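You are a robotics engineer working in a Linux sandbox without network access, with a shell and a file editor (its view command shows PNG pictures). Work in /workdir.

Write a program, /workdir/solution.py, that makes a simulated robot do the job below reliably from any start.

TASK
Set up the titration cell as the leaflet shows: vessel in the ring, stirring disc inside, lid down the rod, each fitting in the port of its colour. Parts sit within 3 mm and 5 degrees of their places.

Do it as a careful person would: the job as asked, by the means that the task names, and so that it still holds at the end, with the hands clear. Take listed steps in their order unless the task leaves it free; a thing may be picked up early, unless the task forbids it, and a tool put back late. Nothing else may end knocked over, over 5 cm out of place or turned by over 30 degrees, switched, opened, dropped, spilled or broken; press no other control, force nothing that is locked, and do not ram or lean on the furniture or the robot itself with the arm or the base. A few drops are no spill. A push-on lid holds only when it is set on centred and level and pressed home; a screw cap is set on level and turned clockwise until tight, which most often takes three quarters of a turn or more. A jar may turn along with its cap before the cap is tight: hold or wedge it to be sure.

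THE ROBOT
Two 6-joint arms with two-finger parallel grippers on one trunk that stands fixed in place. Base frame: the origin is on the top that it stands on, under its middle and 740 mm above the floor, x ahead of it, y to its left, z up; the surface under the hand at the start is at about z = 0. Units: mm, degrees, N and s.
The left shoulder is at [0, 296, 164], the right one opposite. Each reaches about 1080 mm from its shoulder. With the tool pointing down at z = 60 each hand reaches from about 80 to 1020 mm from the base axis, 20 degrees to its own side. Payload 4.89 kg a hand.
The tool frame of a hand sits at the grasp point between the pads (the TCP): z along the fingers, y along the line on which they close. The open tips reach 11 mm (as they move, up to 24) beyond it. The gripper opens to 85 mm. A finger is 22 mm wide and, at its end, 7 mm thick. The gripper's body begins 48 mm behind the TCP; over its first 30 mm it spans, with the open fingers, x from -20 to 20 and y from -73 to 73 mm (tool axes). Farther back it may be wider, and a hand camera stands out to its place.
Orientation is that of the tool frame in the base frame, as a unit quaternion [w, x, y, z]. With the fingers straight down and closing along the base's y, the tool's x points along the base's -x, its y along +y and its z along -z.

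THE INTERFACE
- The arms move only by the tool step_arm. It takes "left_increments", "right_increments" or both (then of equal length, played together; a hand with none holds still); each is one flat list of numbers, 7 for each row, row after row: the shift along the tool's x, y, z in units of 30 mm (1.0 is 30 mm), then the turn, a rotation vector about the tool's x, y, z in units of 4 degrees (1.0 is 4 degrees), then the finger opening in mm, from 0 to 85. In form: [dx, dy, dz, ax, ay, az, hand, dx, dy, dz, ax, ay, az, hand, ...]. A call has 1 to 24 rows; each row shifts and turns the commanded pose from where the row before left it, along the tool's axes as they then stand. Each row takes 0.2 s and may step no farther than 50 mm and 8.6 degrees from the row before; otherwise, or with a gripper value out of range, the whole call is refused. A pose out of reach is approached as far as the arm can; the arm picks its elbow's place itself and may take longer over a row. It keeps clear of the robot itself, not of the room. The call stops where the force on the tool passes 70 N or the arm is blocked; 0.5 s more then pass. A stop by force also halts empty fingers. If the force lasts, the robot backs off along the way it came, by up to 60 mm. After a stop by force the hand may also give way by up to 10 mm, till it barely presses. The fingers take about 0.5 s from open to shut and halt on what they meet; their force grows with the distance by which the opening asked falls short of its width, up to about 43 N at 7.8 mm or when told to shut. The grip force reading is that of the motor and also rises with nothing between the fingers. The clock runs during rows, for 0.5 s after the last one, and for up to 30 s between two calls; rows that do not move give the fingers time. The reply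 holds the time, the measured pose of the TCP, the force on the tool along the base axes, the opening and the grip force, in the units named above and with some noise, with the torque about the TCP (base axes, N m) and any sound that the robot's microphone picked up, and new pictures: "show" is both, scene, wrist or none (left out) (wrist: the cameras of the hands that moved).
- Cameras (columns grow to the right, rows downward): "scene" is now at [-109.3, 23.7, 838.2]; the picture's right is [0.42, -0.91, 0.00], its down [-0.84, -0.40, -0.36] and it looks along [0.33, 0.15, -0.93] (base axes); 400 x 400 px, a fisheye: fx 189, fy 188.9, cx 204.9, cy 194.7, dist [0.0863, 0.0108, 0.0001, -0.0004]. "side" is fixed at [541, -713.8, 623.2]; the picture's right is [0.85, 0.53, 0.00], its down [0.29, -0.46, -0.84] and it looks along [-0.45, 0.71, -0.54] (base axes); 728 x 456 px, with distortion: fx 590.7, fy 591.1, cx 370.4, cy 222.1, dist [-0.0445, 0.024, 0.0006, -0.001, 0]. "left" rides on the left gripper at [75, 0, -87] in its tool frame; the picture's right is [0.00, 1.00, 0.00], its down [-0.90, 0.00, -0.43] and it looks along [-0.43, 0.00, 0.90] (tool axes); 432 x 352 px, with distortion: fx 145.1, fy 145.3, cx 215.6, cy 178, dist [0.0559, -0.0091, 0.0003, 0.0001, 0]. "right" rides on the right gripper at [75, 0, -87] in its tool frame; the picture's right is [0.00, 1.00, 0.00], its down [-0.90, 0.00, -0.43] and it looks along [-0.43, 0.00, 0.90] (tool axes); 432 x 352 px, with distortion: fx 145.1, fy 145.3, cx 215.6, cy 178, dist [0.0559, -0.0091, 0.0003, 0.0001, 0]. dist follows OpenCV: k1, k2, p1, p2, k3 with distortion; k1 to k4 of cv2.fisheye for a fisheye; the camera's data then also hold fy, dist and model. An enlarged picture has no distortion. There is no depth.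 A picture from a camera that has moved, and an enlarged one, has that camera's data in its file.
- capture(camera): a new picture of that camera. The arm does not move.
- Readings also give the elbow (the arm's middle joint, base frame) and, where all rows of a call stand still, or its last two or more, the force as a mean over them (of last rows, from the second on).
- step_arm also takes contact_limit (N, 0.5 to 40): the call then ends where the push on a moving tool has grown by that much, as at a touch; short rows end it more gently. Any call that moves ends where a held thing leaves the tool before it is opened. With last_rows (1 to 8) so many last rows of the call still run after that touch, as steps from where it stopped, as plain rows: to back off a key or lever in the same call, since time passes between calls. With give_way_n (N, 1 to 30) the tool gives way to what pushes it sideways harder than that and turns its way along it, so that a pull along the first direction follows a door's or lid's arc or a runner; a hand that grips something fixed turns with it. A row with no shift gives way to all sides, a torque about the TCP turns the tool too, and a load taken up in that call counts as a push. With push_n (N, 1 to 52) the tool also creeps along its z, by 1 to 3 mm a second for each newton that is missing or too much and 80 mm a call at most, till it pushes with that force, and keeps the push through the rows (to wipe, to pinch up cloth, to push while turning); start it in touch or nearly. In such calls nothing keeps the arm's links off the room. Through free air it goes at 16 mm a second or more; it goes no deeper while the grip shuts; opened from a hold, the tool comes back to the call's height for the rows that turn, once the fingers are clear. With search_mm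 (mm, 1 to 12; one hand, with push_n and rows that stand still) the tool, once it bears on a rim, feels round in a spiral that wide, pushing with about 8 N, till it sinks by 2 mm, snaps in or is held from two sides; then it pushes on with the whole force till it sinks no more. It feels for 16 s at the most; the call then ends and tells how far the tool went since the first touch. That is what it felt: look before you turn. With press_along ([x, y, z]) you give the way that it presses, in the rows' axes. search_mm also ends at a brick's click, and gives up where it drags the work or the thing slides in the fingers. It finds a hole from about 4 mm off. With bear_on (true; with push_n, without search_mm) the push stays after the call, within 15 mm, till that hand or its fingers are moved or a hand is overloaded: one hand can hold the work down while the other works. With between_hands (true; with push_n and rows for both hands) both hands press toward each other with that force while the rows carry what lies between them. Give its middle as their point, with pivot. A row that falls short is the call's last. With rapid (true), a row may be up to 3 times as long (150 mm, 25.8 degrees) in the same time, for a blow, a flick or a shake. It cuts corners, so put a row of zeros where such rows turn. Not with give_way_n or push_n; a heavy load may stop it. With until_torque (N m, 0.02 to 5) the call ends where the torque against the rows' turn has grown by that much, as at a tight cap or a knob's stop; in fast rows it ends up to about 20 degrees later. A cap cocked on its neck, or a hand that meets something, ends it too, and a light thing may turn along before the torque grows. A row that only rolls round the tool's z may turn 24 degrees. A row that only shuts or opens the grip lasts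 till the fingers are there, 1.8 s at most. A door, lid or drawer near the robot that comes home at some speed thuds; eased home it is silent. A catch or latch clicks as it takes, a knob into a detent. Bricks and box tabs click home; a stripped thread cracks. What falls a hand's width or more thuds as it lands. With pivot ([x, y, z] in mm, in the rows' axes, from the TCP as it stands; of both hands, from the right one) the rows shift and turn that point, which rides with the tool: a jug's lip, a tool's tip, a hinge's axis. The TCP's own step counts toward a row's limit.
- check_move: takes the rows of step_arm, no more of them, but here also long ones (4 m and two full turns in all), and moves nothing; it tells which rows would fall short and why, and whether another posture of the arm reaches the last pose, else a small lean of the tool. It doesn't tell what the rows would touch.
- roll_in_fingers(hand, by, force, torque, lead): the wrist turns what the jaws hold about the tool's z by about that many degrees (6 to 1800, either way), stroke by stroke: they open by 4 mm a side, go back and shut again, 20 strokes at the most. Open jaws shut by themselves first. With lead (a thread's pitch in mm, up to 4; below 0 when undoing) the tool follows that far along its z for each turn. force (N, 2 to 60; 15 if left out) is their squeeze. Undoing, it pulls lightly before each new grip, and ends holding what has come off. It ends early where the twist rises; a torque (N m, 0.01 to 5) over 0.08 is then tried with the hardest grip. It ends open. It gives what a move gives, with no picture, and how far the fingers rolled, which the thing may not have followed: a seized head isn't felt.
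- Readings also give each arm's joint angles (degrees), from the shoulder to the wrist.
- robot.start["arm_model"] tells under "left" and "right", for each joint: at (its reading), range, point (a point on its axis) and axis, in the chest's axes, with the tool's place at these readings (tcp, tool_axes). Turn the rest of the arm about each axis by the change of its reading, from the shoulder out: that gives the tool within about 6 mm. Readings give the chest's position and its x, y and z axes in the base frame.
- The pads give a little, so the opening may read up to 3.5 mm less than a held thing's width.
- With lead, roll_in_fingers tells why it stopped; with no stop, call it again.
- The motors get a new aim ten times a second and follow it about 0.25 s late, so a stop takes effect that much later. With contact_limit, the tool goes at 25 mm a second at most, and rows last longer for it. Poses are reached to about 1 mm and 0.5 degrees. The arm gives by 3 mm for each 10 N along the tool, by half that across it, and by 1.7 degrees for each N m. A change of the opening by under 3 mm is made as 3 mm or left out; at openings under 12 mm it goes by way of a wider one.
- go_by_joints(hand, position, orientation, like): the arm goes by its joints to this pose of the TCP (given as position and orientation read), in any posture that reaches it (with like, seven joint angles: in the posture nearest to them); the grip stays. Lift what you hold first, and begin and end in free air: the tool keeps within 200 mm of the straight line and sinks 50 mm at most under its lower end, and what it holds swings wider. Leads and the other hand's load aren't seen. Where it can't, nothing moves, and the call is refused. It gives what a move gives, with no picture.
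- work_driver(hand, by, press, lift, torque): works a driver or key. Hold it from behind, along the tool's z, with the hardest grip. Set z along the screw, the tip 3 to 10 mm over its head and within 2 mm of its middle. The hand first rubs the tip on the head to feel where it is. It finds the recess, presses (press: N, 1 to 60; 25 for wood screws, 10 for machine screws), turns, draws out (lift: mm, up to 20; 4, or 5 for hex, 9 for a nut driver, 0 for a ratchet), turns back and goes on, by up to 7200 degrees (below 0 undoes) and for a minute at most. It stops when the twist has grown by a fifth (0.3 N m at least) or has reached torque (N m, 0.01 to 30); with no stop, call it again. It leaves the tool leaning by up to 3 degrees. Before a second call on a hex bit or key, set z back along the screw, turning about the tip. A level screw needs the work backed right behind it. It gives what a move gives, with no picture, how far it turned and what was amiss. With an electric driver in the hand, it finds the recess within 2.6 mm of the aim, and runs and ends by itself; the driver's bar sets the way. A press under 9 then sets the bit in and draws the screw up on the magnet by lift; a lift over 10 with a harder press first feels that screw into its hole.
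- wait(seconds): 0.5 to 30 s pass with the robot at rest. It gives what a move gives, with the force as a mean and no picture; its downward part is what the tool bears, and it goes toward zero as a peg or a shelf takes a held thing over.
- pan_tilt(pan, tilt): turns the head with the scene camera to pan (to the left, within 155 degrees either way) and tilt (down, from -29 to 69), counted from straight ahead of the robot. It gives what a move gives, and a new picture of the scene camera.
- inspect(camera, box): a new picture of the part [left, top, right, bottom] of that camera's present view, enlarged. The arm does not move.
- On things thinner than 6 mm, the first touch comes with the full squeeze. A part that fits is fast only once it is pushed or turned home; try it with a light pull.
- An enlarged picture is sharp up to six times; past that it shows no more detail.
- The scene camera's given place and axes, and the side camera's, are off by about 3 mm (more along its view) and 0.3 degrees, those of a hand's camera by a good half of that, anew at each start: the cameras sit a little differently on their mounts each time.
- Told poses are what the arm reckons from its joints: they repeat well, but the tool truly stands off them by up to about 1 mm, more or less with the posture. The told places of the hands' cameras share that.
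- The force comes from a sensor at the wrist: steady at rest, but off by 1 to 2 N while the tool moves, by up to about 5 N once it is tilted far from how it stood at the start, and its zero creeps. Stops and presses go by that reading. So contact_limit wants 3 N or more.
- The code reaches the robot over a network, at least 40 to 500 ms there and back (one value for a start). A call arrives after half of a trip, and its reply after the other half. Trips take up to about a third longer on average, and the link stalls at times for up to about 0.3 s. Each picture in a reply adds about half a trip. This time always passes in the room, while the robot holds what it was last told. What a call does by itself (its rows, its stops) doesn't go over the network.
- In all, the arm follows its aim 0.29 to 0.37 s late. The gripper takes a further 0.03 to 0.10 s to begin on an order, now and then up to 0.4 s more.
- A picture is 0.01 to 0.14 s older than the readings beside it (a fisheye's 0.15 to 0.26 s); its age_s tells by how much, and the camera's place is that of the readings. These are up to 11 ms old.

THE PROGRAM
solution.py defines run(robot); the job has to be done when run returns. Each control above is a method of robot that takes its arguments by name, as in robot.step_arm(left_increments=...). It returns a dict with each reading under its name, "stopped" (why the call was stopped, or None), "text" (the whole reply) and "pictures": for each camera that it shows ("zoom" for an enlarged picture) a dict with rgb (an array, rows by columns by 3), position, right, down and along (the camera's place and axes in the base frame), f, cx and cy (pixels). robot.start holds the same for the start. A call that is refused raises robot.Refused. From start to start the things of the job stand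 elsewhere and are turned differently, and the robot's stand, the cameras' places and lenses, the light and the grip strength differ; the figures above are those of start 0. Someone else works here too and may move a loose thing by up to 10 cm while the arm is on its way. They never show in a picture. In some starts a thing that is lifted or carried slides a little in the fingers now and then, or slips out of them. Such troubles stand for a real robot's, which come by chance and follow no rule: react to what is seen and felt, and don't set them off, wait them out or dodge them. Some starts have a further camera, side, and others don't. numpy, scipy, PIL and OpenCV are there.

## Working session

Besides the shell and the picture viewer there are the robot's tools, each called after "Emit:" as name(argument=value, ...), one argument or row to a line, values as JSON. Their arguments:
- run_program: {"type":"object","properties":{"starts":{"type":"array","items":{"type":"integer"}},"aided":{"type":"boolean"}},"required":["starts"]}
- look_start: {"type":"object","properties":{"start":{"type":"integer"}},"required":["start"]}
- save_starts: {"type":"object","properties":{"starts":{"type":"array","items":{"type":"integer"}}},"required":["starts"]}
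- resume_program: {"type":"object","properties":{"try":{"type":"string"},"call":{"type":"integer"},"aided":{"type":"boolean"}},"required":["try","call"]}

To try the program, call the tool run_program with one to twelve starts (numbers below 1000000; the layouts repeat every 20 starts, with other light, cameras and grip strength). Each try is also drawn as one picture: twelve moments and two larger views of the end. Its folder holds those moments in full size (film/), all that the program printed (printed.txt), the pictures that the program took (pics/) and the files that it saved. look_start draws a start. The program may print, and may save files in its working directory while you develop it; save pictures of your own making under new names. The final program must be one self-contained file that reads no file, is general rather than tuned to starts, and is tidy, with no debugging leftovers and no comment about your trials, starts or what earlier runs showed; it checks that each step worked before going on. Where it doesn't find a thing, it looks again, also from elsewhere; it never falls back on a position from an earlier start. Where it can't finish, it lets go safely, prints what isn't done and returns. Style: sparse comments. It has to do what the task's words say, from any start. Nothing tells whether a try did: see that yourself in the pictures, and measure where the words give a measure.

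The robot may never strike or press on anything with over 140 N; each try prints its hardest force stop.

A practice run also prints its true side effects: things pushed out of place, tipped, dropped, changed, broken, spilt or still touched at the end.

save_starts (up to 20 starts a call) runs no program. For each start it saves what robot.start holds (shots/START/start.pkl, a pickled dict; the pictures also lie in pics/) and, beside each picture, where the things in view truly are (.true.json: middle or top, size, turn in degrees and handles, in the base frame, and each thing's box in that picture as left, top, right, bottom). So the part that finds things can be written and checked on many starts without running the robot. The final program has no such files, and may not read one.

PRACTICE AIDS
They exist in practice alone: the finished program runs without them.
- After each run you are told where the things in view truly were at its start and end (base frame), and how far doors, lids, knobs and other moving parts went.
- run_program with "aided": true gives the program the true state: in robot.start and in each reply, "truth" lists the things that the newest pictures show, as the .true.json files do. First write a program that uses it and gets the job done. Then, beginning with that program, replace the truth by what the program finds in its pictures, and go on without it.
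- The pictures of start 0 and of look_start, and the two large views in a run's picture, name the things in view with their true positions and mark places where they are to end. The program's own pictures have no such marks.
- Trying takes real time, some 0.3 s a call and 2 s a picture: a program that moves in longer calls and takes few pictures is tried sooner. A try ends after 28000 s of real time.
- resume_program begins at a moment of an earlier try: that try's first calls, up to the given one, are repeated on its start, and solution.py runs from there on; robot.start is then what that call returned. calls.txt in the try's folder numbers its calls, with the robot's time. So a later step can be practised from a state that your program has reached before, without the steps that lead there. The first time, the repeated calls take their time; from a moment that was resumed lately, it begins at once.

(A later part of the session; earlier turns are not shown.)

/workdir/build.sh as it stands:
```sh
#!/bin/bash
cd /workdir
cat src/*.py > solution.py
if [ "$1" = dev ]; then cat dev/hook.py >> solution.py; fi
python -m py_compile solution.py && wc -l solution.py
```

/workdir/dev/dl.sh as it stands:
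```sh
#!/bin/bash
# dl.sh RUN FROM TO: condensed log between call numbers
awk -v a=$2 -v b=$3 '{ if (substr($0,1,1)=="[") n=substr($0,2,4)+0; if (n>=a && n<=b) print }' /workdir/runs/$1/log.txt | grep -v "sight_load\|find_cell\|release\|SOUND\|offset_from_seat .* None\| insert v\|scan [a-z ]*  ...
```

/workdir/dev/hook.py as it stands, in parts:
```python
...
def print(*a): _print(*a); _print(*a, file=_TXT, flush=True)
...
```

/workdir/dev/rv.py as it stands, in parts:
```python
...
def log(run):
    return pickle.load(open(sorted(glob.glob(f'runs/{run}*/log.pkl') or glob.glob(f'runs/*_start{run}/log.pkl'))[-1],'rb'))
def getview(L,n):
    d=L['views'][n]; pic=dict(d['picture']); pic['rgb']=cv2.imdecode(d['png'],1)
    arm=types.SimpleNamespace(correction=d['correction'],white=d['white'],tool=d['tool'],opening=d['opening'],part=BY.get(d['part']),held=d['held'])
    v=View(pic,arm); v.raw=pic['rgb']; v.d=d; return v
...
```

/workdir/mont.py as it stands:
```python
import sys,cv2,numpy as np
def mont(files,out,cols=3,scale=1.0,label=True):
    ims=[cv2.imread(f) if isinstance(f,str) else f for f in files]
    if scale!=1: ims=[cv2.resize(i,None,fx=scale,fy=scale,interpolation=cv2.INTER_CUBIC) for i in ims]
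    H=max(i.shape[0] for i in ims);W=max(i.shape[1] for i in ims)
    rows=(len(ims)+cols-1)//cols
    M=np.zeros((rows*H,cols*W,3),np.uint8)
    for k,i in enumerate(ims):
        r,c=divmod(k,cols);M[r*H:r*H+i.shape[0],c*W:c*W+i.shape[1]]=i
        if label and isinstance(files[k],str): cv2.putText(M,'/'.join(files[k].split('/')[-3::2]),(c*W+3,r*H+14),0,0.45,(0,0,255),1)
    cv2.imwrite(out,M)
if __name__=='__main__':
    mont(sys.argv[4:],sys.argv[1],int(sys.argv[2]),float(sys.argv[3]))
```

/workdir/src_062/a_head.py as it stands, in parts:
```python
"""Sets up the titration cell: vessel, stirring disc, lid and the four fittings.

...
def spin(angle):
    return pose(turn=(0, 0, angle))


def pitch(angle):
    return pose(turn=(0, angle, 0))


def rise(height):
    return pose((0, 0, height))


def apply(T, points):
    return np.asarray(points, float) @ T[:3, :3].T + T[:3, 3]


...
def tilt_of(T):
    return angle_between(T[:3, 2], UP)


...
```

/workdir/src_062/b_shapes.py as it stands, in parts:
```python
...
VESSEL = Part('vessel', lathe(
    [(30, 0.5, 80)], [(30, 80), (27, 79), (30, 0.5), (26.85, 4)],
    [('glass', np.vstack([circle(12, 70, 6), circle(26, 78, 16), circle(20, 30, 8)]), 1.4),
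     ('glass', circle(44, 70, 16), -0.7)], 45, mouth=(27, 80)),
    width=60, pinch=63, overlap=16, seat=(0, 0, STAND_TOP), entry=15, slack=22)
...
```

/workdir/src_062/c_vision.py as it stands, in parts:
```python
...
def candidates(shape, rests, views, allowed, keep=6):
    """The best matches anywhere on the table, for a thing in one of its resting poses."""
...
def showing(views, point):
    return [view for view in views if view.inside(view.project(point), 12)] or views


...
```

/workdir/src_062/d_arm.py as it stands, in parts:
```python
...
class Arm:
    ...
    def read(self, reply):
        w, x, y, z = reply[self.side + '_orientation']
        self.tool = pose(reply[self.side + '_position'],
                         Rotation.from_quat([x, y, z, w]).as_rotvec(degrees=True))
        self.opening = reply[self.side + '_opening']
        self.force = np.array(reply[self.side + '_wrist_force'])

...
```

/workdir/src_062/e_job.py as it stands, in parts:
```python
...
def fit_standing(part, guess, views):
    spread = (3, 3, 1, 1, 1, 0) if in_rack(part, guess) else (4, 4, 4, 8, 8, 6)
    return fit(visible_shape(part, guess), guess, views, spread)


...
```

View /workdir/runs/062_start91/film.png

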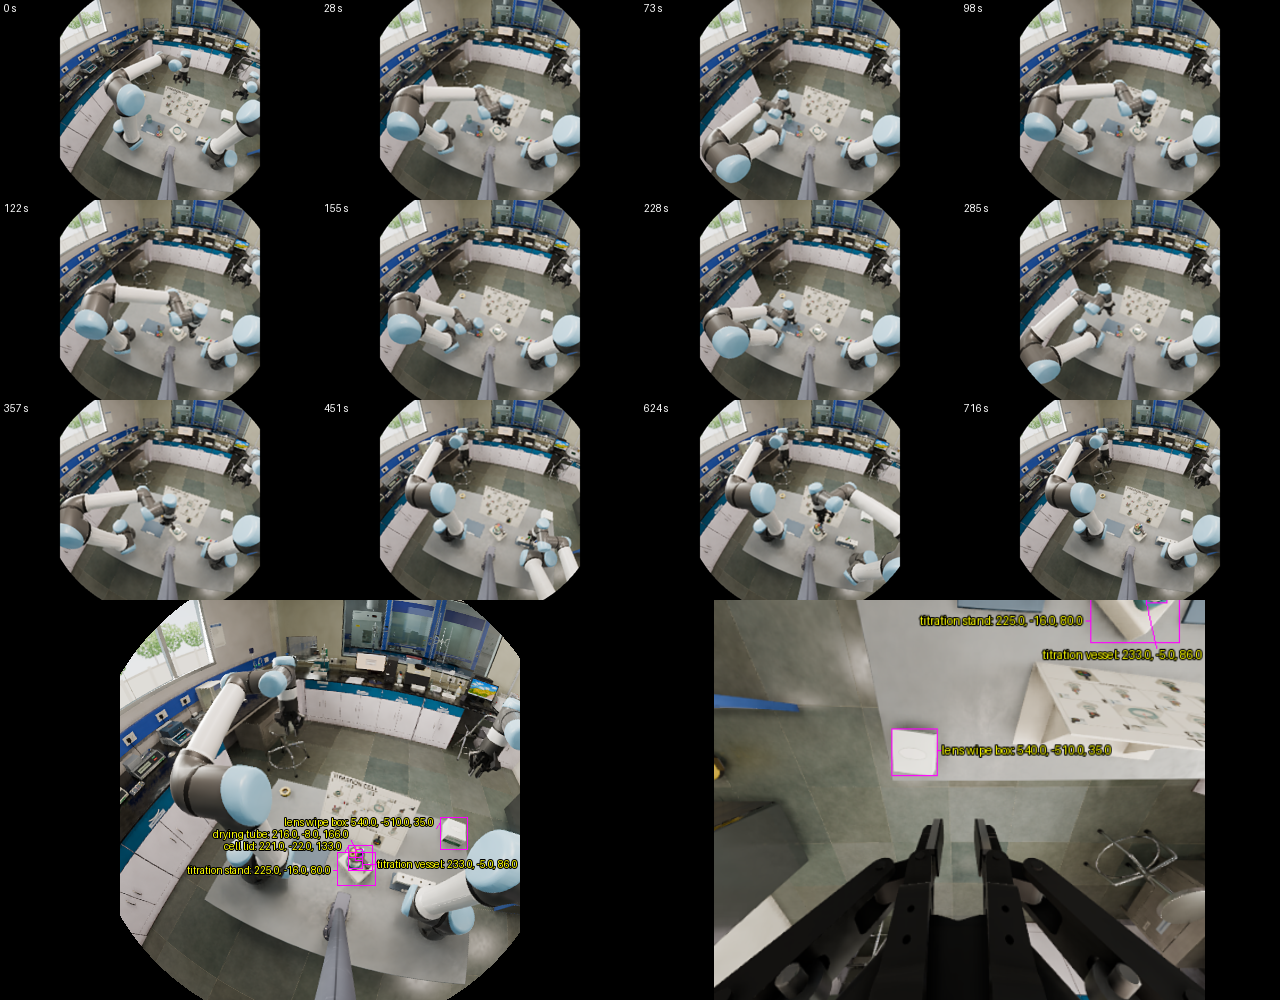

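```bash
cd /workdir && for r in runs/062_start* runs/056_start*; do echo -n "$r: "; grep "offset_from_seat \(stirring disc\|vessel\) \[" $r/log.txt | sed -E 's/.*offset_from_seat //; s/ g[0-9.]+ #.*//; s/stirring disc/D/; s/vessel/V/' | awk '{printf "%s ", $0}' | sed -E 's/ +/ /g' | cut -c1-220; echo; done
```

```text
runs/062_start70: V [-0.1 0.4 0.5 0.2 0.2 -0. ] D [-1. 1.6 0.1 -0. 0. -0. ] 

runs/062_start72: V [-0.5 0.3 0.5 -0.1 -0. -0. ] D [-2.8 -5.3 0.4 -0. 0. 0. ] V [ 0.2 -0.1 -0. -0.2 0. -0. ] D [0.3 1.3 0.3 0. 0. 0. ] 

runs/062_start73: V [ 0.3 -0.1 -0.3 -0.1 0. -0. ] D [-0.4 0. 0.2 -0. -0. 0. ] 

runs/062_start80: V [-0.7 -0.3 0.6 -0.2 -0. 0. ] D [ 4.1 13.5 0.1 0. -0. 0. ] V [ 0.1 -0.8 0. -0.2 -0. 0. ] D [-0.4 -0.4 0.5 0. 0. -0. ] 

runs/062_start81: V [ 0.2 0.6 0. 0.2 -0. -0. ] D [ 0.1 0.2 0.5 -0. 0. -0. ] 

runs/062_start83: V [-0.1 -0.2 -0.3 -0. -0. 0. ] D [ 0.4 0.4 0.3 0. -0. -0. ] 

runs/062_start88: V [ 0.1 -0.4 -0.3 0. 0. 0. ] D [-0.6 -0. 0.4 0. -0. -0. ] 

runs/062_start89: V [ 0.2 -0. -0.1 0.1 -0.1 -0. ] D [-1.1 1. -0. 0. 0. -0. ] 

runs/062_start91: V [-0.4 -0.7 0.2 -0.2 -0.2 -0. ] D [ 0.1 0.2 0.3 0. -0. -0. ] 

runs/062_start94: V [ 0.1 0.4 1. -0.2 -0.2 -0. ] D [-0.7 0.9 1.1 0. 0. -0. ] 

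runs/062_start95: V [ 0. 0.5 -0. -0.1 0.2 0. ] D [-0.7 -0.8 0.5 -0. -0. 0. ] 

runs/062_start97: V [-0.2 -0.7 -0.2 0. 0.1 0. ] D [-1.5 -1.1 0.5 0. 0. -0. ] 

runs/056_start62: V [ 0.1 0.5 -0.6 -0. -0.1 -0. ] D [-13.2 -3.7 0. 0. -0. -0. ] V [ 0.5 -0.6 -0.3 -0. -0.1 0. ] D [ 0.8 -0.8 0.4 -0. -0. 0. ] 

runs/056_start64: V [-0.2 0. -0.1 0.2 -0.1 -0. ] D [-0. -0.3 0.2 -0. 0. -0. ] 

runs/056_start65: V [-0. -0.3 0. 0.1 0. -0. ] D [ 3.4 0.1 0.5 -0. 0. -0. ] V [-0.5 -0.3 -0.2 0.1 -0. -0. ] D [-0. 1.1 0.1 -0. -0. -0. ] 

runs/056_start66: V [-0.2 0.5 -0. 0. -0. 0. ] V [-0.5 0.1 -0.1 -0. -0.1 0. ] D [ 0.5 0.2 -0.2 0. -0. 0. ] 

runs/056_start67: V [-0.2 0.4 0.3 -0. -0.1 -0. ] D [ 0.6 -2.6 0.2 0. 0. -0. ] V [ 0.1 0.4 -0.1 0.1 -0.1 -0. ] D [ 0.8 1. 0.6 -0. -0. -0. ] 

runs/056_start68: V [-0.6 -0.2 -0.4 0.1 0.2 0. ] V [-0.1 1. -0.1 0. 0.1 -0. ] D [-0.6 -0. -0.3 0. -0. 0. ] 
```

```bash
cd /workdir && ./dev/dl.sh 062_start88 96 135; echo; ./dev/dl.sh 062_start91 62 135; echo; ./dev/dl.sh 062_start94 40 84
```

```text
[ 96 153] offset_from_seat stirring disc [-0.6 -0. 0.4 0. -0. -0. ] g0.87 #128
[100 159] fit#129 locate v[31, 32] g0.91 at [309.1 308.3 27.2] tilt 0.2 hd 39.2 moved [0.7 0.3 0.6]
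[100 159] locate lid [309. 308.3 26.9 0. 0. 39.2] g0.91 #129
[101 159] plan_grasp lid bite 17.0 tool [309. 308.3 39.6] tilt 0 lean 0 roll -56 swing 5/60
[104 168] fit#130 pick v[33] g0.93 at [308.9 307.8 27.1] tilt 0.1 hd 39.2 moved [-0. -0.4 0.1]
[104 168] fit#131 pick v[31, 32, 33] g0.91 at [308.9 308.2 27.3] tilt 0.0 hd 39.2 moved [-0.1 -0.1 0.4]
[107 174] take lid opening 24.0 held [ 0. 0. 11.8 127. 127.4 0.1]
[112 183] play  the held thing left the tool; the comma {} at [279.8 168. 205.6] F [-0.2, 0.0, -0.1]
lid: it slipped out of the fingers
[121 193] fit#138 locate v[37, 38] g0.01 at [311.8 313.8 30.4] tilt 4.0 hd 33.6 moved [-2.7 1.5 3.1]
[133 208] fit#145 locate v[43, 44] g0.88 at [276.1 200.2 18.8] tilt 0.3 hd 43.1 moved [ 0.7 0.2 -0.1]
[133 208] locate lid [276.1 200.2 18.5 0. 0. 43.1] g0.88 #145
[134 208] plan_grasp lid bite 17.0 tool [276.1 200.2 31.2] tilt 0 lean 0 roll -27 swing -20/60

[ 62 122] offset_from_seat vessel [-0.4 -0.7 0.2 -0.2 -0.2 -0. ] g0.83 #38
[ 66 130] locate stirring disc [187.6 325.2 6.9 -26.2 28.4 82.4] g0.90 #108
[ 67 130] plan_grasp stirring disc bite 9.5 tool [187.2 320.6 29.5] tilt 40 lean 75 roll -50 swing -37/60
[ 71 147] fit#109 pick v[23] g0.91 at [187.8 323.7 7.2] tilt 36.1 hd 85.2 moved [ 0.2 -1.5 0.3]
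[ 71 147] fit#110 pick v[21, 22, 23] g0.77 at [187.7 325.2 6.9] tilt 35.3 hd 85.4 moved [0.1 0. 0. ]
[ 74 155] take stirring disc opening 22.1 held [-11.3 0. 20.6 142.9 0.2 109.3]
[ 82 169] free_spot [253.6 248.8 8. ]
[ 83 169] easiest [249.6 241.8 36.2] tilt 42 roll -67
[ 87 186] play  TOUCH {'contact_limit': 5} at [249.4 242. 37.5] F [1.5, 0.6, 1.7]
[ 99 207] locate stirring disc [250. 245.3 9.8 0. 0. 0. ] g0.95 #192
[100 207] plan_grasp stirring disc bite 6.5 tool [250. 245.3 35.6] tilt 0 lean 0 roll -3 swing -12/60
[104 224] fit#193 pick v[31] g0.91 at [249.7 244.5 9.8] tilt 0.4 hd -0.0 moved [-0.3 -0.9 -0. ]
[104 224] fit#194 pick v[29, 30, 31] g0.89 at [249.9 245. 10. ] tilt 0.0 hd -0.0 moved [-0.1 -0.3 0.2]
[107 232] take stirring disc opening 21.6 held [ 0.4 0. 25.4 -23.6 -178.3 0. ]
[112 240] play  the held thing left the tool; the comman {} at [273.6 140.5 199.6] F [-0.4, 0.3, -0.3]
stirring disc: it slipped out of the fingers
[121 255] locate stirring disc [247.7 250.4 9.2 0. 0. 0. ] g0.95 #276
[122 255] plan_grasp stirring disc bite 6.5 tool [247.7 250.4 35. ] tilt 0 lean 0 roll -20 swing -10/60
[126 271] fit#277 pick v[37] g0.93 at [247.4 249.9 9.5] tilt 0.8 hd -0.0 moved [-0.4 -0.6 0.3]
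[126 271] fit#278 pick v[35, 36, 37] g0.90 at [247.4 250. 9.8] tilt 0.0 hd -0.0 moved [-0.3 -0.4 0.6]
[129 279] take stirring disc opening 22.1 held [ -0.1 0. 24.9 -46.6 -173.6 0. ]

[ 49 79] fit#36 locate v[19, 20] g0.81 at [266.7 329.4 8.9] tilt 0.3 hd 1.5 moved [ 0.6 -0.1 -0.4]
[ 49 79] locate vessel [266.9 329.6 8.9 0. 0. 0. ] g0.81 #36
[ 50 79] plan_grasp vessel bite 31.5 tool [267.1 329.7 74.4] tilt 5 lean 5 roll 2 swing 13/49
[ 53 86] fit#37 pick v[21] g0.79 at [267.9 329.3 8.2] tilt 0.4 hd -0.0 moved [ 1.1 -0.1 -0.7]
[ 53 86] fit#38 pick v[19, 20, 21] g0.75 at [267. 329.6 9.4] tilt 0.0 hd -0.0 moved [ 0.1 -0. 0.5]
[ 56 93] take vessel opening 59.5 held [ -4.9 0. 65.4 -23. 173.7 -1.2]
[ 71 113] play  TOUCH {'contact_limit': 14} at [241.8 61.5 126.4] F [-0.3, 0.2, -0.7]
[ 71 113] lower vessel left 14.9 xy [-0.3 0.4] F [-0.3, 0.2, -0.7]
[ 74 117] play  TOUCH {'contact_limit': 14} at [241.9 61.3 126.4] F [-0.5, 0.8, -0.2]
[ 74 117] lower vessel left 14.9 xy [0. 0.] F [-0.5, 0.8, -0.2]
[ 75 120] play  it sank and bears again, or is held from {'push_n': 8, 'search_mm': 4} at [241.2 62.2 113.4] F [-0.3, 0.0, 0.1]
[ 77 123] play  TOUCH {'contact_limit': 4} at [241.5 62.1 113.7] F [0.1, -0.2, -0.1]
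[ 77 123] lower vessel left 2.2 xy [ 0.3 -0.1] F [0.1, -0.2, -0.1]
[ 84 131] offset_from_seat vessel [ 0.1 0.4 1. -0.2 -0.2 -0. ] g0.70 #50
```

```bash
cd /workdir && cat mkdrop.sh dev/drop.py; for d in runs/*; do f=$d/log.txt; [ -f $f ] || f=$d/printed.txt; [ -f $f ] || continue; if grep -q "left the tool" $f && ! grep -q "_DROP\|DROP" $d/solution.py; then echo "$d: $(awk '/ take /{n++; last=$0} /left the tool/{print "take#" n, substr(last,1,40), "|", substr($0,1,12)}' $f)"; fi; done; grep -l "heard" runs/0[0-4]*/log.txt runs/05[56]*/log.txt 2>/dev/null | wc -l
```

```text
#!/bin/bash
# mkdrop.sh "PLUG, TIP" LO HI SEED
cd /workdir
./build.sh dev
echo "DROPS = [$1]; LO = $2; HI = $3; SEED = ${4:-0}" >> solution.py
cat dev/drop.py >> solution.py
python -m py_compile solution.py

# ---- dev: lets go of parts on the way, to practise the recovery
_DROP = {}
_play2 = Arm.play
def _dropping(self, rows, **o):
    if self.part in _DROP and not o and self.grip == 0 and _sys._getframe(2).f_code.co_name != 'press' and any(abs(v) > 0.05 for r in rows for v in r[:6]):
        _DROP[self.part] -= 1
        if _DROP[self.part] == 0:
            del _DROP[self.part]
            j, w = max(0, len(rows) // 2 - 1), min(85, self.part.width + 25)
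            _say('DROPPING', self.part.name, self.tool[:3, 3])
            _play2(self, rows[:j] + [r[:6] + [w] for r in rows[j:j + 2]] + [[0] * 6 + [w]] * 2 + self.rest(5))
            return 'dropped'
    return _play2(self, rows, **o)
Arm.play = _dropping
_run2 = run
def run(robot):
    rng = np.random.default_rng(int(abs(robot.start['left_position'][0]) * 10 + abs(robot.start['right_position'][1]) * 1000 + robot.start['pictures']['left']['rgb'].sum()) + SEED)
    for p in DROPS: _DROP[p] = int(rng.integers(LO, HI + 1))
    _STATE['t0'] = 1500
    _run2(robot)
runs/020_start18: take#3 [108   188] take lid opening 70.0 (0.0s) | [110   191] 
runs/027_start14: take#2 [ 74   117] take stirring disc opening 2 | [ 80   124] 
runs/031_start48: take#2 [ 73   133] take stirring disc opening 2 | [168   222] 
runs/062_start88: take#3 [107   174] take lid opening 24.0 held [ | [112   183] 
runs/062_start91: take#3 [107   232] take stirring disc opening 2 | [112   240] 
0
```

```bash
cd /workdir && ./mkdrop.sh "VESSEL" 2 4 0 && sed -i "s/_STATE\['t0'\] = 1500/_STATE['t0'] = -500/" solution.py && tail -5 solution.py
```

```text
1592 solution.py
def run(robot):
    rng = np.random.default_rng(int(abs(robot.start['left_position'][0]) * 10 + abs(robot.start['right_position'][1]) * 1000 + robot.start['pictures']['left']['rgb'].sum()) + SEED)
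    for p in DROPS: _DROP[p] = int(rng.integers(LO, HI + 1))
    _STATE['t0'] = -500
    _run2(robot)
```

Emit:
run_program(
  starts=[62,64,65,66],
  aided=true,
)

```text
start 62: the program ran to its end; ended at 785 s after 382 calls; force stops 0; side effects: none; picture: runs/063_start62/film.png
truly, at the start (base frame, mm): titration stand middle [343.0, -50.0, 80.0], turned 19.0 degrees; titration vessel middle [361.0, 283.0, 48.0], turned -113.0 degrees; stirring disc middle [280.0, 253.0, 13.0], turned 61.0 degrees; cell lid middle [293.0, 121.0, 22.0], turned -115.0 degrees; septum plug middle [308.0, -312.0, 76.0], turned -104.0 degrees; dosing tip middle [329.0, -231.0, 61.0], turned -104.0 degrees; platinum electrode middle [298.0, -353.0, 69.0], turned -104.0 degrees; drying tube middle [319.0, -272.0, 102.0], turned -104.0 degrees; lens wipe box middle [640.0, -560.0, 35.0], turned -97.0 degrees; titration cell leaflet middle [583.0, 35.0, 133.0], turned -89.0 degrees; cell parts holder middle [298.0, 203.0, 4.0], turned -100.0 degrees; fitting holder middle [310.0, -291.0, 37.0], turned -104.0 degrees
truly, at the end (base frame, mm): titration stand middle [343.0, -50.0, 80.0], turned 19.0 degrees; titration vessel middle [348.0, -63.0, 86.0], turned -21.0 degrees; stirring disc middle [348.0, -62.0, 55.0], turned 34.0 degrees; cell lid middle [342.0, -43.0, 133.0], turned 20.0 degrees; septum plug middle [342.0, -79.0, 140.0], turned -114.0 degrees; dosing tip middle [365.0, -70.0, 125.0], turned -130.0 degrees; platinum electrode middle [333.0, -55.0, 133.0], turned 35.0 degrees; drying tube middle [357.0, -47.0, 166.0], turned -70.0 degrees
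vessel: it slipped out of the fingers
The cell is set up.
views 118 cpu 67

start 64: the program ran to its end; ended at 245 s after 196 calls; force stops 0; side effects: none; picture: runs/063_start64/film.png
truly, at the start (base frame, mm): titration stand middle [293.0, -14.0, 80.0], turned 111.0 degrees; titration vessel middle [372.0, 364.0, 48.0], turned 126.0 degrees; stirring disc middle [299.0, 312.0, 13.0], turned -75.0 degrees; cell lid middle [342.0, 246.0, 22.0], turned -57.0 degrees; septum plug middle [334.0, -266.0, 76.0], turned -113.0 degrees; dosing tip middle [367.0, -189.0, 61.0], turned -113.0 degrees; platinum electrode middle [317.0, -304.0, 69.0], turned -113.0 degrees; drying tube middle [351.0, -227.0, 102.0], turned -113.0 degrees; titration cell leaflet middle [592.0, -44.0, 133.0], turned -85.0 degrees; lens wipe box middle [640.0, -460.0, 35.0], turned -97.0 degrees; cell parts holder middle [351.0, 264.0, 4.0], turned -75.0 degrees; fitting holder middle [339.0, -245.0, 37.0], turned -113.0 degrees
truly, at the end (base frame, mm): titration stand middle [292.0, -14.0, 80.0], turned 111.0 degrees; titration vessel middle [372.0, 61.0, 30.0], turned -151.0 degrees; stirring disc middle [299.0, 312.0, 13.0], turned -75.0 degrees; cell lid middle [341.0, 245.0, 22.0], turned -43.0 degrees; septum plug middle [334.0, -266.0, 76.0], turned -113.0 degrees; dosing tip middle [367.0, -189.0, 61.0], turned -113.0 degrees; platinum electrode middle [317.0, -304.0, 69.0], turned -113.0 degrees; drying tube middle [351.0, -227.0, 102.0], turned -113.0 degrees; lens wipe box middle [640.0, -460.0, 35.0], turned -97.0 degrees
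vessel: it slipped out of the fingers
vessel: there is no way to take hold of it
vessel: there is no room to lay it flat
vessel: there is no room to lay it flat
vessel: there is no room to lay it flat
vessel: there is no room to lay it flat
vessel: there is no room to lay it flat
vessel: there is no room to lay it flat
vessel: there is no room to lay it flat
vessel: there is no room to lay it flat
vessel: there is no room to lay it flat
vessel: there is no room to lay it flat
vessel: there is no room to lay it flat
vessel: there is no room to lay it flat
vessel: there is no room to lay it flat
vessel: there is no room to lay it flat
vessel: there is no room to lay it flat
vessel: there is no room to lay it flat
Not done: vessel, stirring disc, lid, septum plug, dosing tip, platinum electrode, drying tube
views 82 cpu 36

start 65: the program ran to its end; ended at 230 s after 194 calls; force stops 0; side effects: none; picture: runs/063_start65/film.png
truly, at the start (base frame, mm): titration stand middle [346.0, 31.0, 80.0], turned 68.0 degrees; titration vessel middle [367.0, 351.0, 48.0], turned 57.0 degrees; stirring disc middle [274.0, 314.0, 13.0], turned -87.0 degrees; cell lid middle [279.0, 185.0, 22.0], turned -29.0 degrees; septum plug middle [297.0, -268.0, 76.0], turned -82.0 degrees; dosing tip middle [285.0, -185.0, 61.0], turned -82.0 degrees; platinum electrode middle [303.0, -310.0, 69.0], turned -82.0 degrees; drying tube middle [291.0, -227.0, 102.0], turned -82.0 degrees; titration cell leaflet middle [619.0, 14.0, 133.0], turned -91.0 degrees; fitting holder middle [290.0, -248.0, 37.0], turned -82.0 degrees; lens wipe box middle [640.0, -460.0, 35.0], turned -97.0 degrees; cell parts holder middle [315.0, 256.0, 4.0], turned -87.0 degrees
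truly, at the end (base frame, mm): titration stand middle [346.0, 31.0, 80.0], turned 68.0 degrees; titration vessel middle [469.0, 252.0, 30.0], turned -77.0 degrees; stirring disc middle [274.0, 314.0, 13.0], turned -87.0 degrees; cell lid middle [279.0, 185.0, 22.0], turned -29.0 degrees; septum plug middle [297.0, -268.0, 76.0], turned -82.0 degrees; dosing tip middle [285.0, -185.0, 61.0], turned -82.0 degrees; platinum electrode middle [303.0, -310.0, 69.0], turned -82.0 degrees; drying tube middle [291.0, -227.0, 102.0], turned -82.0 degrees; lens wipe box middle [640.0, -460.0, 35.0], turned -97.0 degrees
vessel: it slipped out of the fingers
vessel: there is no room to lay it flat
vessel: there is no room to lay it flat
vessel: there is no room to lay it flat
vessel: there is no room to lay it flat
vessel: there is no room to lay it flat
vessel: there is no room to lay it flat
vessel: there is no room to lay it flat
vessel: there is no room to lay it flat
vessel: there is no room to lay it flat
vessel: there is no room to lay it flat
vessel: there is no room to lay it flat
vessel: there is no room to lay it flat
vessel: there is no room to lay it flat
vessel: there is no room to lay it flat
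vessel: there is no room to lay it flat
vessel: there is no room to lay it flat
vessel: there is no room to lay it flat
Not done: vessel, stirring disc, lid, septum plug, dosing tip, platinum electrode, drying tube
views 81 cpu 26

start 66: the program ran to its end; ended at 801 s after 362 calls; force stops 0; side effects: none; picture: runs/063_start66/film.png
truly, at the start (base frame, mm): titration stand middle [260.0, -20.0, 80.0], turned -115.0 degrees; titration vessel middle [297.0, 274.0, 48.0], turned -97.0 degrees; stirring disc middle [231.0, 282.0, 13.0], turned -97.0 degrees; cell lid middle [239.0, 158.0, 22.0], turned 31.0 degrees; septum plug middle [297.0, -234.0, 76.0], turned -99.0 degrees; dosing tip middle [311.0, -151.0, 61.0], turned -99.0 degrees; platinum electrode middle [290.0, -275.0, 69.0], turned -99.0 degrees; drying tube middle [304.0, -192.0, 102.0], turned -99.0 degrees; titration cell leaflet middle [539.0, -60.0, 133.0], turned -89.0 degrees; lens wipe box middle [590.0, -510.0, 35.0], turned -97.0 degrees; cell parts holder middle [261.0, 218.0, 4.0], turned -97.0 degrees
truly, at the end (base frame, mm): titration stand middle [260.0, -20.0, 80.0], turned -115.0 degrees; titration vessel middle [593.0, 253.0, 30.0], turned 2.0 degrees; stirring disc middle [231.0, 282.0, 13.0], turned -97.0 degrees; cell lid middle [216.0, 156.0, 22.0], turned 13.0 degrees; septum plug middle [297.0, -234.0, 76.0], turned -99.0 degrees; dosing tip middle [311.0, -151.0, 61.0], turned -99.0 degrees; platinum electrode middle [290.0, -275.0, 69.0], turned -99.0 degrees; drying tube middle [304.0, -192.0, 102.0], turned -99.0 degrees; label tape roll middle [590.0, 490.0, 10.0], turned -90.0 degrees; lens wipe box middle [590.0, -510.0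, 35.0], turned -97.0 degrees; cell parts holder middle [261.0, 218.0, 4.0], turned -97.0 degrees
vessel: it slipped out of the fingers
vessel: it has been moved
vessel: it has been moved
vessel: it has been moved
vessel: it has been moved
vessel: it has been moved
vessel: it has been moved
vessel: it has been moved
vessel: it has been moved
vessel: it has been moved
vessel: it has been moved
vessel: it has been moved
vessel: it has been moved
vessel: it has been moved
vessel: it has been moved
vessel: it has been moved
dev time limit
views 140 cpu 97
```

```bash
cd /workdir && ./dev/dl.sh 063_start64 46 125 | head -50; echo; ./dev/dl.sh 063_start65 46 110 | head -40
```

```text
[ 52 79] fit#33 locate v[17, 18] g0.00 at [368.6 349.3 7.2] tilt 14.5 hd -3.9 moved [-14.9 -12.8 -1.9]
[ 64 95] fit#46 locate v[23, 24] g0.20 at [399.1 39.6 -24.4] tilt 18.9 hd 0.2 moved [ 8.2 -2.8 -12.6]
[ 68 99] fit#47 locate v[25, 26] g0.22 at [366.1 72.6 -5.4] tilt 17.4 hd 1.0 moved [ 6.4 -9.2 -11.3]
[ 68 99] scan vessel True [317.8 73. 8. ] g0.00 [341.8 40. 8. ] g0.00 [341.8 91. 15. ] g0.00
[ 72 103] locate vessel [355.9 96.7 20.1 49.5 79.8 -49.5] g0.59 #185
[ 72 103] plan_grasp NONE
vessel: there is no way to take hold of it
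[ 80 120] locate vessel [355. 98.3 29.9 49.6 79.7 -49.6] g0.59 #326
[ 81 120] plan_grasp vessel bite 21.5 tool [386.3 44.2 37.2] tilt 33 lean 105 roll -45 swing -18/60
[ 85 138] fit#327 pick v[33] g0.74 at [355.8 97. 29.7] tilt 91.8 hd -64.3 moved [ 0.5 -1.4 -1.6]
[ 85 138] fit#328 pick v[31, 32, 33] g0.50 at [355.1 98.3 29.6] tilt 90.0 hd -63.8 moved [ 0.1 -0. -0.3]
[ 88 145] truth titration vessel base [370. 62. 34.] -149.0 86
[ 88 145] take vessel opening 61.2 held [ 63.4 0. -4.1 -21.2 -72.9 26.6]
[ 89 147] truth titration vessel HAND [26.4 0.2 6.9] -154.0 90
[ 91 151] truth titration vessel HAND [26. 0.8 7.5] 63.0 105
[ 93 154] truth titration vessel HAND [26.3 0.1 7.7] 138.0 103
vessel: there is no room to lay it flat
vessel: there is no room to lay it flat
vessel: there is no room to lay it flat
vessel: there is no room to lay it flat
vessel: there is no room to lay it flat
[125 178] truth titration vessel HAND [26.3 0.1 9.2] 133.0 101
vessel: there is no room to lay it flat

[ 52 79] fit#33 locate v[17, 18] g0.00 at [352.4 328.7 15.4] tilt 27.2 hd 0.6 moved [ 2.9 -11.7 2.4]
[ 64 95] fit#46 locate v[23, 24] g0.25 at [454.9 254.9 -12.9] tilt 26.5 hd -0.3 moved [ 5.9 2.6 -7. ]
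[ 68 98] fit#47 locate v[25, 26] g0.18 at [465.6 243.9 -17.4] tilt 12.8 hd -0.4 moved [13.9 1.6 -9.3]
[ 68 98] scan vessel True [455.8 256. 43. ] g0.00 [245.8 169. 22. ] g0.00 [395.8 262. 15. ] g0.00
[ 72 103] locate vessel [429.6 245. 29.4 -9.6 89.6 9.6] g0.58 #185
[ 73 103] plan_grasp vessel bite 21.5 tool [490.5 258.2 31.9] tilt 15 lean 105 roll 18 swing -6/60
[ 77 120] fit#186 pick v[29] g0.70 at [430.8 245.3 30.2] tilt 91.9 hd 12.3 moved [ 1.2 0.3 -0.7]
[ 77 120] fit#187 pick v[27, 28, 29] g0.52 at [429.6 245. 28.9] tilt 90.0 hd 12.2 moved [ 0. -0. -0.5]
[ 80 127] take vessel opening 59.3 held [ 62. 0. -14.6 0.4 -75.1 0. ]
[ 81 128] truth titration vessel HAND [22.4 0.6 -4.8] -78.0 90
[ 83 132] truth titration vessel HAND [22.7 0.4 -4.9] -73.0 105
vessel: there is no room to lay it flat
vessel: there is no room to lay it flat
vessel: there is no room to lay it flat
vessel: there is no room to lay it flat
vessel: there is no room to lay it flat
```

```bash
cd /workdir && ./dev/dl.sh 063_start62 46 140 | grep -v "truth" | head -50; echo; ./dev/dl.sh 063_start66 46 110 | head -70
```

```text
vessel: it slipped out of the fingers
[ 55 114] fit#33 locate v[18, 19] g0.00 at [351.1 268.2 5. ] tilt 15.2 hd 0.5 moved [-19.7 -8.2 -4.5]
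[ 67 137] fit#46 locate v[24, 25] g0.07 at [495.2 563. 27. ] tilt 48.4 hd -1.4 moved [-2. 13.4 0.9]
[ 71 144] fit#47 locate v[26, 27] g0.14 at [428.8 50.1 -15.4] tilt 8.2 hd 0.2 moved [ 0.8 3. -13.6]
[ 71 144] scan vessel True [233.8 115. 29. ] g0.00 [380.8 25. 36. ] g0.00 [374.8 55. 15. ] g0.00
[ 79 166] locate vessel [404.7 40.7 24.1 -5.2 89.9 5.2] g0.56 #323
[ 80 166] plan_grasp vessel bite 21.0 tool [467.2 48. 26.7] tilt 0 lean 90 roll 35 swing -28/60
[ 84 185] fit#324 pick v[32] g0.68 at [403.3 40.9 24.9] tilt 89.9 hd 6.7 moved [-1.3 0.2 0.8]
[ 84 185] fit#325 pick v[30, 31, 32] g0.57 at [403.3 40.4 27.2] tilt 90.0 hd 6.6 moved [-1.4 -0.3 3. ]
[ 87 194] take vessel opening 59.5 held [ 64.3 0. 2.8 -0.2 -89.9 0.2]
[ 95 206] free_spot [281.3 203.4 8. ]
[ 96 206] easiest [302.2 215.5 40.9] tilt 0 roll 45
[100 221] play  TOUCH {'contact_limit': 5} at [303.2 215.8 44.9] F [0.4, 0.5, 0.5]
[112 242] locate vessel [245.8 183.7 38. -22.7 87.9 22.7] g0.66 #469
[113 242] plan_grasp vessel bite 32.5 tool [302.6 215.2 39.7] tilt 50 lean 40 roll 18 swing 3/60
[117 264] fit#470 pick v[40] g0.68 at [245.6 182.9 35.5] tilt 89.5 hd 29.2 moved [-0.2 -0.6 -2.2]
[117 264] fit#471 pick v[38, 39, 40] g0.58 at [245.8 183.7 38. ] tilt 90.0 hd 29.0 moved [-0. -0. -0.]
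[120 273] take vessel opening 58.8 held [ 40.7 0. 51.2 0. -140.1 0.2]
[136 305] play  TOUCH {'contact_limit': 4} at [346.2 -64.1 111.8] F [1.0, 0.7, 2.1]
[136 305] lower vessel left 0.5 xy [ 0.1 -0.2] F [1.0, 0.7, 2.1]

[ 53 104] fit#33 locate v[17, 18] g0.00 at [311.5 284.4 6.7] tilt 20.0 hd -0.1 moved [ 2.5 1.1 -3.9]
[ 72 144] calibrate right [0.68, -0.78, -0.79, -0.06, -0.14, -0.01] cell [ 247.3 -14.4 0. -0. 0. -115.4]
[ 84 164] fit#70 locate v[31, 32] g0.21 at [ 474.4 -166.4 -1. ] tilt 8.0 hd -0.2 moved [7.6 4.2 4.4]
[ 89 173] fit#71 locate v[33, 34] g0.13 at [471.5 41. -10.5] tilt 10.9 hd -0.6 moved [ 2.6 -2.2 -8.9]
[ 89 173] scan vessel True [191.8 139. 22. ] g0.00 [422.8 40. 43. ] g0.00 [173.8 -17. 64. ] g0.00
```

```bash
cd /workdir && ./dev/dl.sh 063_start66 110 200 | head -50; grep "truth titration vessel" runs/063_start6[245]/log.txt | awk -F'[][]' '$2+0<70' | cut -c1-120 | head -30; grep -n "DROPPING" runs/063*/log.txt; cat dev/rv.py
```

```text
[122 261] fit#630 locate v[49, 50] g0.00 at [ 100.4 -272. 4.6] tilt 15.1 hd 0.1 moved [-0.4 1.1 -0.1]
[127 271] fit#631 locate v[51, 52] g0.10 at [307.3 615.1 9.2] tilt 9.2 hd 0.7 moved [-7. -0.3 0.9]
[127 271] scan vessel True [191.8 145. 22. ] g0.00 [ 416.8 -173. 29. ] g0.00 [410.8 46. 36. ] g0.00
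[161 368] fit#1190 locate v[67, 68] g0.50 at [592. 490. -14.2] tilt 11.8 hd -0.3 moved [10.5 10.6 -9.3]
[161 368] locate vessel [592. 490. -14.2 -17.8 1.1 171.8] g0.50 #1190
[162 368] plan_grasp vessel bite 32.0 tool [578. 491.4 49.7] tilt 31 lean 20 roll -0 swing 26/60
[165 377] fit#1191 pick v[69] g0.18 at [597.1 487.7 -11.2] tilt 15.7 hd 172.7 moved [ 2.2 -2.3 2.3]
vessel: it has been moved
[174 396] fit#1195 locate v[72, 73] g0.49 at [596.7 490.8 -27.7] tilt 12.5 hd 172.7 moved [ 4.2 1.2 -13.6]
[174 396] locate vessel [596.7 490.8 -27.7 -18.6 1.5 169.8] g0.49 #1195
[175 396] plan_grasp vessel bite 32.0 tool [581.9 492.8 36. ] tilt 31 lean 20 roll -2 swing 27/60
[179 407] fit#1196 pick v[74] g0.18 at [598.3 487.8 -26.9] tilt 16.6 hd 170.7 moved [-1.6 -4.7 -0. ]
vessel: it has been moved
[188 426] fit#1200 locate v[77, 78] g0.55 at [595.6 492.3 -31.1] tilt 11.0 hd 170.8 moved [-0.1 0.6 -3.2]
[188 426] locate vessel [595.6 492.3 -31.1 -16.9 0.6 174.9] g0.55 #1200
[189 426] plan_grasp vessel bite 32.0 tool [582.4 492.9 33. ] tilt 30 lean 20 roll 3 swing 25/60
[193 437] fit#1201 pick v[79] g0.12 at [597.1 487.9 -30.6] tilt 13.4 hd 175.6 moved [-0.3 -5.7 0.1]
vessel: it has been moved
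runs/063_start62/log.txt:[ 40    85]       truth titration vessel HAND [ 1.   0.3 25.2] -113.0 0
runs/063_start62/log.txt:[ 46    98]       truth titration vessel HAND [ 53.3 205.  209.8] -83.0 90
runs/063_start62/log.txt:[ 47   101]       truth titration vessel base [443.  46.  30.] -83.0 90
runs/063_start64/log.txt:[ 39    60]       truth titration vessel HAND [ 0.5  0.4 25. ] 126.0 0
runs/063_start64/log.txt:[ 43    68]       truth titration vessel HAND [-10.2 -73.9 208.3] -154.0 90
runs/063_start64/log.txt:[ 44    69]       truth titration vessel base [373.  63.  30.] -154.0 90
runs/063_start65/log.txt:[ 39    61]       truth titration vessel HAND [ 0.6 -0.2 26.9] 57.0 0
runs/063_start65/log.txt:[ 43    68]       truth titration vessel HAND [-14.4 124.  211. ] -78.0 90
runs/063_start65/log.txt:[ 44    70]       truth titration vessel base [469. 254.  30.] -78.0 90
runs/063_start62/log.txt:15:[ 45    94] DROPPING vessel [427.7 -54.  238.8]
runs/063_start64/log.txt:15:[ 42    63] DROPPING vessel [371.9 364.  239.2]
runs/063_start65/log.txt:15:[ 42    64] DROPPING vessel [367.3 351.1 241.9]
runs/063_start66/log.txt:15:[ 43    85] DROPPING vessel [296.7 273.9 240. ]
"""Replay helpers: rv.py RUN fit-numbers... draws overlays"""
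import sys,pickle,glob,types; sys.path.insert(0,'.')
from mont import mont
import numpy as np, cv2
np.set_printoptions(precision=2, suppress=True, linewidth=170)
exec(''.join(open(f).read() for f in sorted(glob.glob('src/*.py'))))
BY={p.name:p for p in PARTS}
def vec(T): return np.r_[T[:3,3],turn_of(T)]
def log(run):
    return pickle.load(open(sorted(glob.glob(f'runs/{run}*/log.pkl') or glob.glob(f'runs/*_start{run}/log.pkl'))[-1],'rb'))
def getview(L,n):
    d=L['views'][n]; pic=dict(d['picture']); pic['rgb']=cv2.imdecode(d['png'],1)
    arm=types.SimpleNamespace(correction=d['correction'],white=d['white'],tool=d['tool'],opening=d['opening'],part=BY.get(d['part']),held=d['held'])
    v=View(pic,arm); v.raw=pic['rgb']; v.d=d; return v
def getfit(L,k):
    f=dict(L['fits'][k]); f['shape']=Shape(*f['shape']); V=[getview(L,n) for n in f['views']]
    for v,l in zip(V,f['load']):
        if l: f['shape']=v.load[0]
    f['V']=V; return f
def overlay(v,items,s=1.5,crop=None,text=None):
    im=cv2.resize(v.raw[...,::-1],None,fx=s,fy=s,interpolation=cv2.INTER_CUBIC); U=[]
    for shape,T in items:
        P,_=v.outline(shape,T)
        for u in (v.project(P)+.5)*s-.5: cv2.circle(im,(int(round(u[0])),int(round(u[1]))),1,(255,0,255),-1); U.append(u)
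    if crop and len(U):
        U=np.array(U); c=(U.min(0)+U.max(0))/2; im=cv2.getRectSubPix(im,(crop,crop),tuple(c))
    if text: cv2.putText(im,text,(4,16),0,.55,(0,0,255),2)
    return im
if __name__=='__main__':
    ims=[]
    for a in sys.argv[1:]:
        run,ks=a.split(':'); L=log(run)
        for k in ks.split(','):
            if k[0]=='v': ims.append(overlay(getview(L,int(k[1:])),[],1.2,text=f'{run} {k}')); continue
            f=getfit(L,int(k))
            for v,n in list(zip(f['V'],f['views']))[-2:]: ims.append(overlay(v,[(f['shape'],f['T'])],1.2,text=f"{run} #{k} v{n} {f['who']} {f['g']:.2f}"))
    mont(ims,'v/a.png',min(4,len(ims)) if len(ims)!=6 else 3)
```

```bash
cd /workdir && cat > dev/t40.py <<'EOF'
exec(open('dev/rv.py').read().split("if __name__")[0])
import time
TR={'063_start62':(443,46),'063_start64':(373,63),'063_start65':(469,254),'063_start66':(593,253)}
for run,tr in TR.items():
    L=log(run)
    groups=[];last=None
    for n,d in enumerate(L['views']):
        if 'survey' in d['caller'] and d['call']>47 and d['part'] is None:
            if last is not None and n==last+1: groups[-1].append(n)
            else: groups.append([n])
            last=n
    print(run,tr)
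    for g in groups[:5]:
        views=[getview(L,n) for n in g]
        t=time.process_time()
        rests=[rise(33)@spin(a)@pitch(90)@rise(-40) for a in range(0,360,20)]
        C=candidates(VESSEL.shape,rests,views,lambda p:1)
        F=[fit_standing(VESSEL,T,showing(views,apply(T,VESSEL.shape.middle))) for T in C]
        print(' ',g,views[0].d['side'],f'{time.process_time()-t:.1f}s',' '.join(f"{apply(T,VESSEL.head).round()} {tilt_of(T):.0f} g{v:.2f}" for T,v in sorted(F,key=lambda f:-f[1])[:4]))
EOF
python dev/t40.py; python dev/rv.py 063_start64:v19,v20,v21,v22 063_start66:v61,v62,v63,v64
```

```text
063_start62 (443, 46)
  [20, 21, 22, 23] left 6.3s [443.  45.  27.] 87 g0.54 [444.  45.  26.] 92 g0.53 [340. -72.  37.] 89 g0.34 [540. 143.  36.] 80 g0.28
  [72, 73, 74, 75] right 4.7s [336. -64.  30.] 87 g0.31 [344. -73.  38.] 97 g0.23 [544. -85.  37.] 91 g0.21 [542. 149.  33.] 92 g0.12
063_start64 (373, 63)
  [19, 20, 21, 22] left 5.2s [372.  61.  27.] 92 g0.57 [372.  62.  27.] 87 g0.56 [304.  -3.  29.] 78 g0.38 [541.  58.  35.] 87 g0.30
063_start65 (469, 254)
  [19, 20, 21, 22] left 4.8s [467. 253.  26.] 86 g0.65 [469. 253.  28.] 91 g0.61 [371.  23.  34.] 106 g0.24 [367.  30.  22.] 85 g0.22
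063_start66 (593, 253)
  [19, 20, 21, 22] left 4.3s [ 470. -197.   36.] 76 g0.46 [ 470. -202.   26.] 67 g0.40 [495.  46.  33.] 83 g0.31 [233. -13.  28.] 84 g0.28
  [27, 28, 29, 30] right 5.5s [ 463. -140.   51.] 116 g0.35 [ 463. -139.   51.] 116 g0.35 [240. -22.  26.] 88 g0.25 [240. -15.  37.] 85 g0.24
  [43, 44, 45, 46, 47, 48] left 7.6s [409. 602.  33.] 91 g0.20 [226. 603.  32.] 85 g0.19 [228. 602.  34.] 98 g0.18 [326. 603.  32.] 83 g0.18
  [61, 62, 63, 64, 65, 66] left 9.4s [592. 498.   7.] 48 g0.65 [604. 498.  29.] 65 g0.56 [602. 506.  24.] 78 g0.55 [595. 252.  31.] 90 g0.42
```

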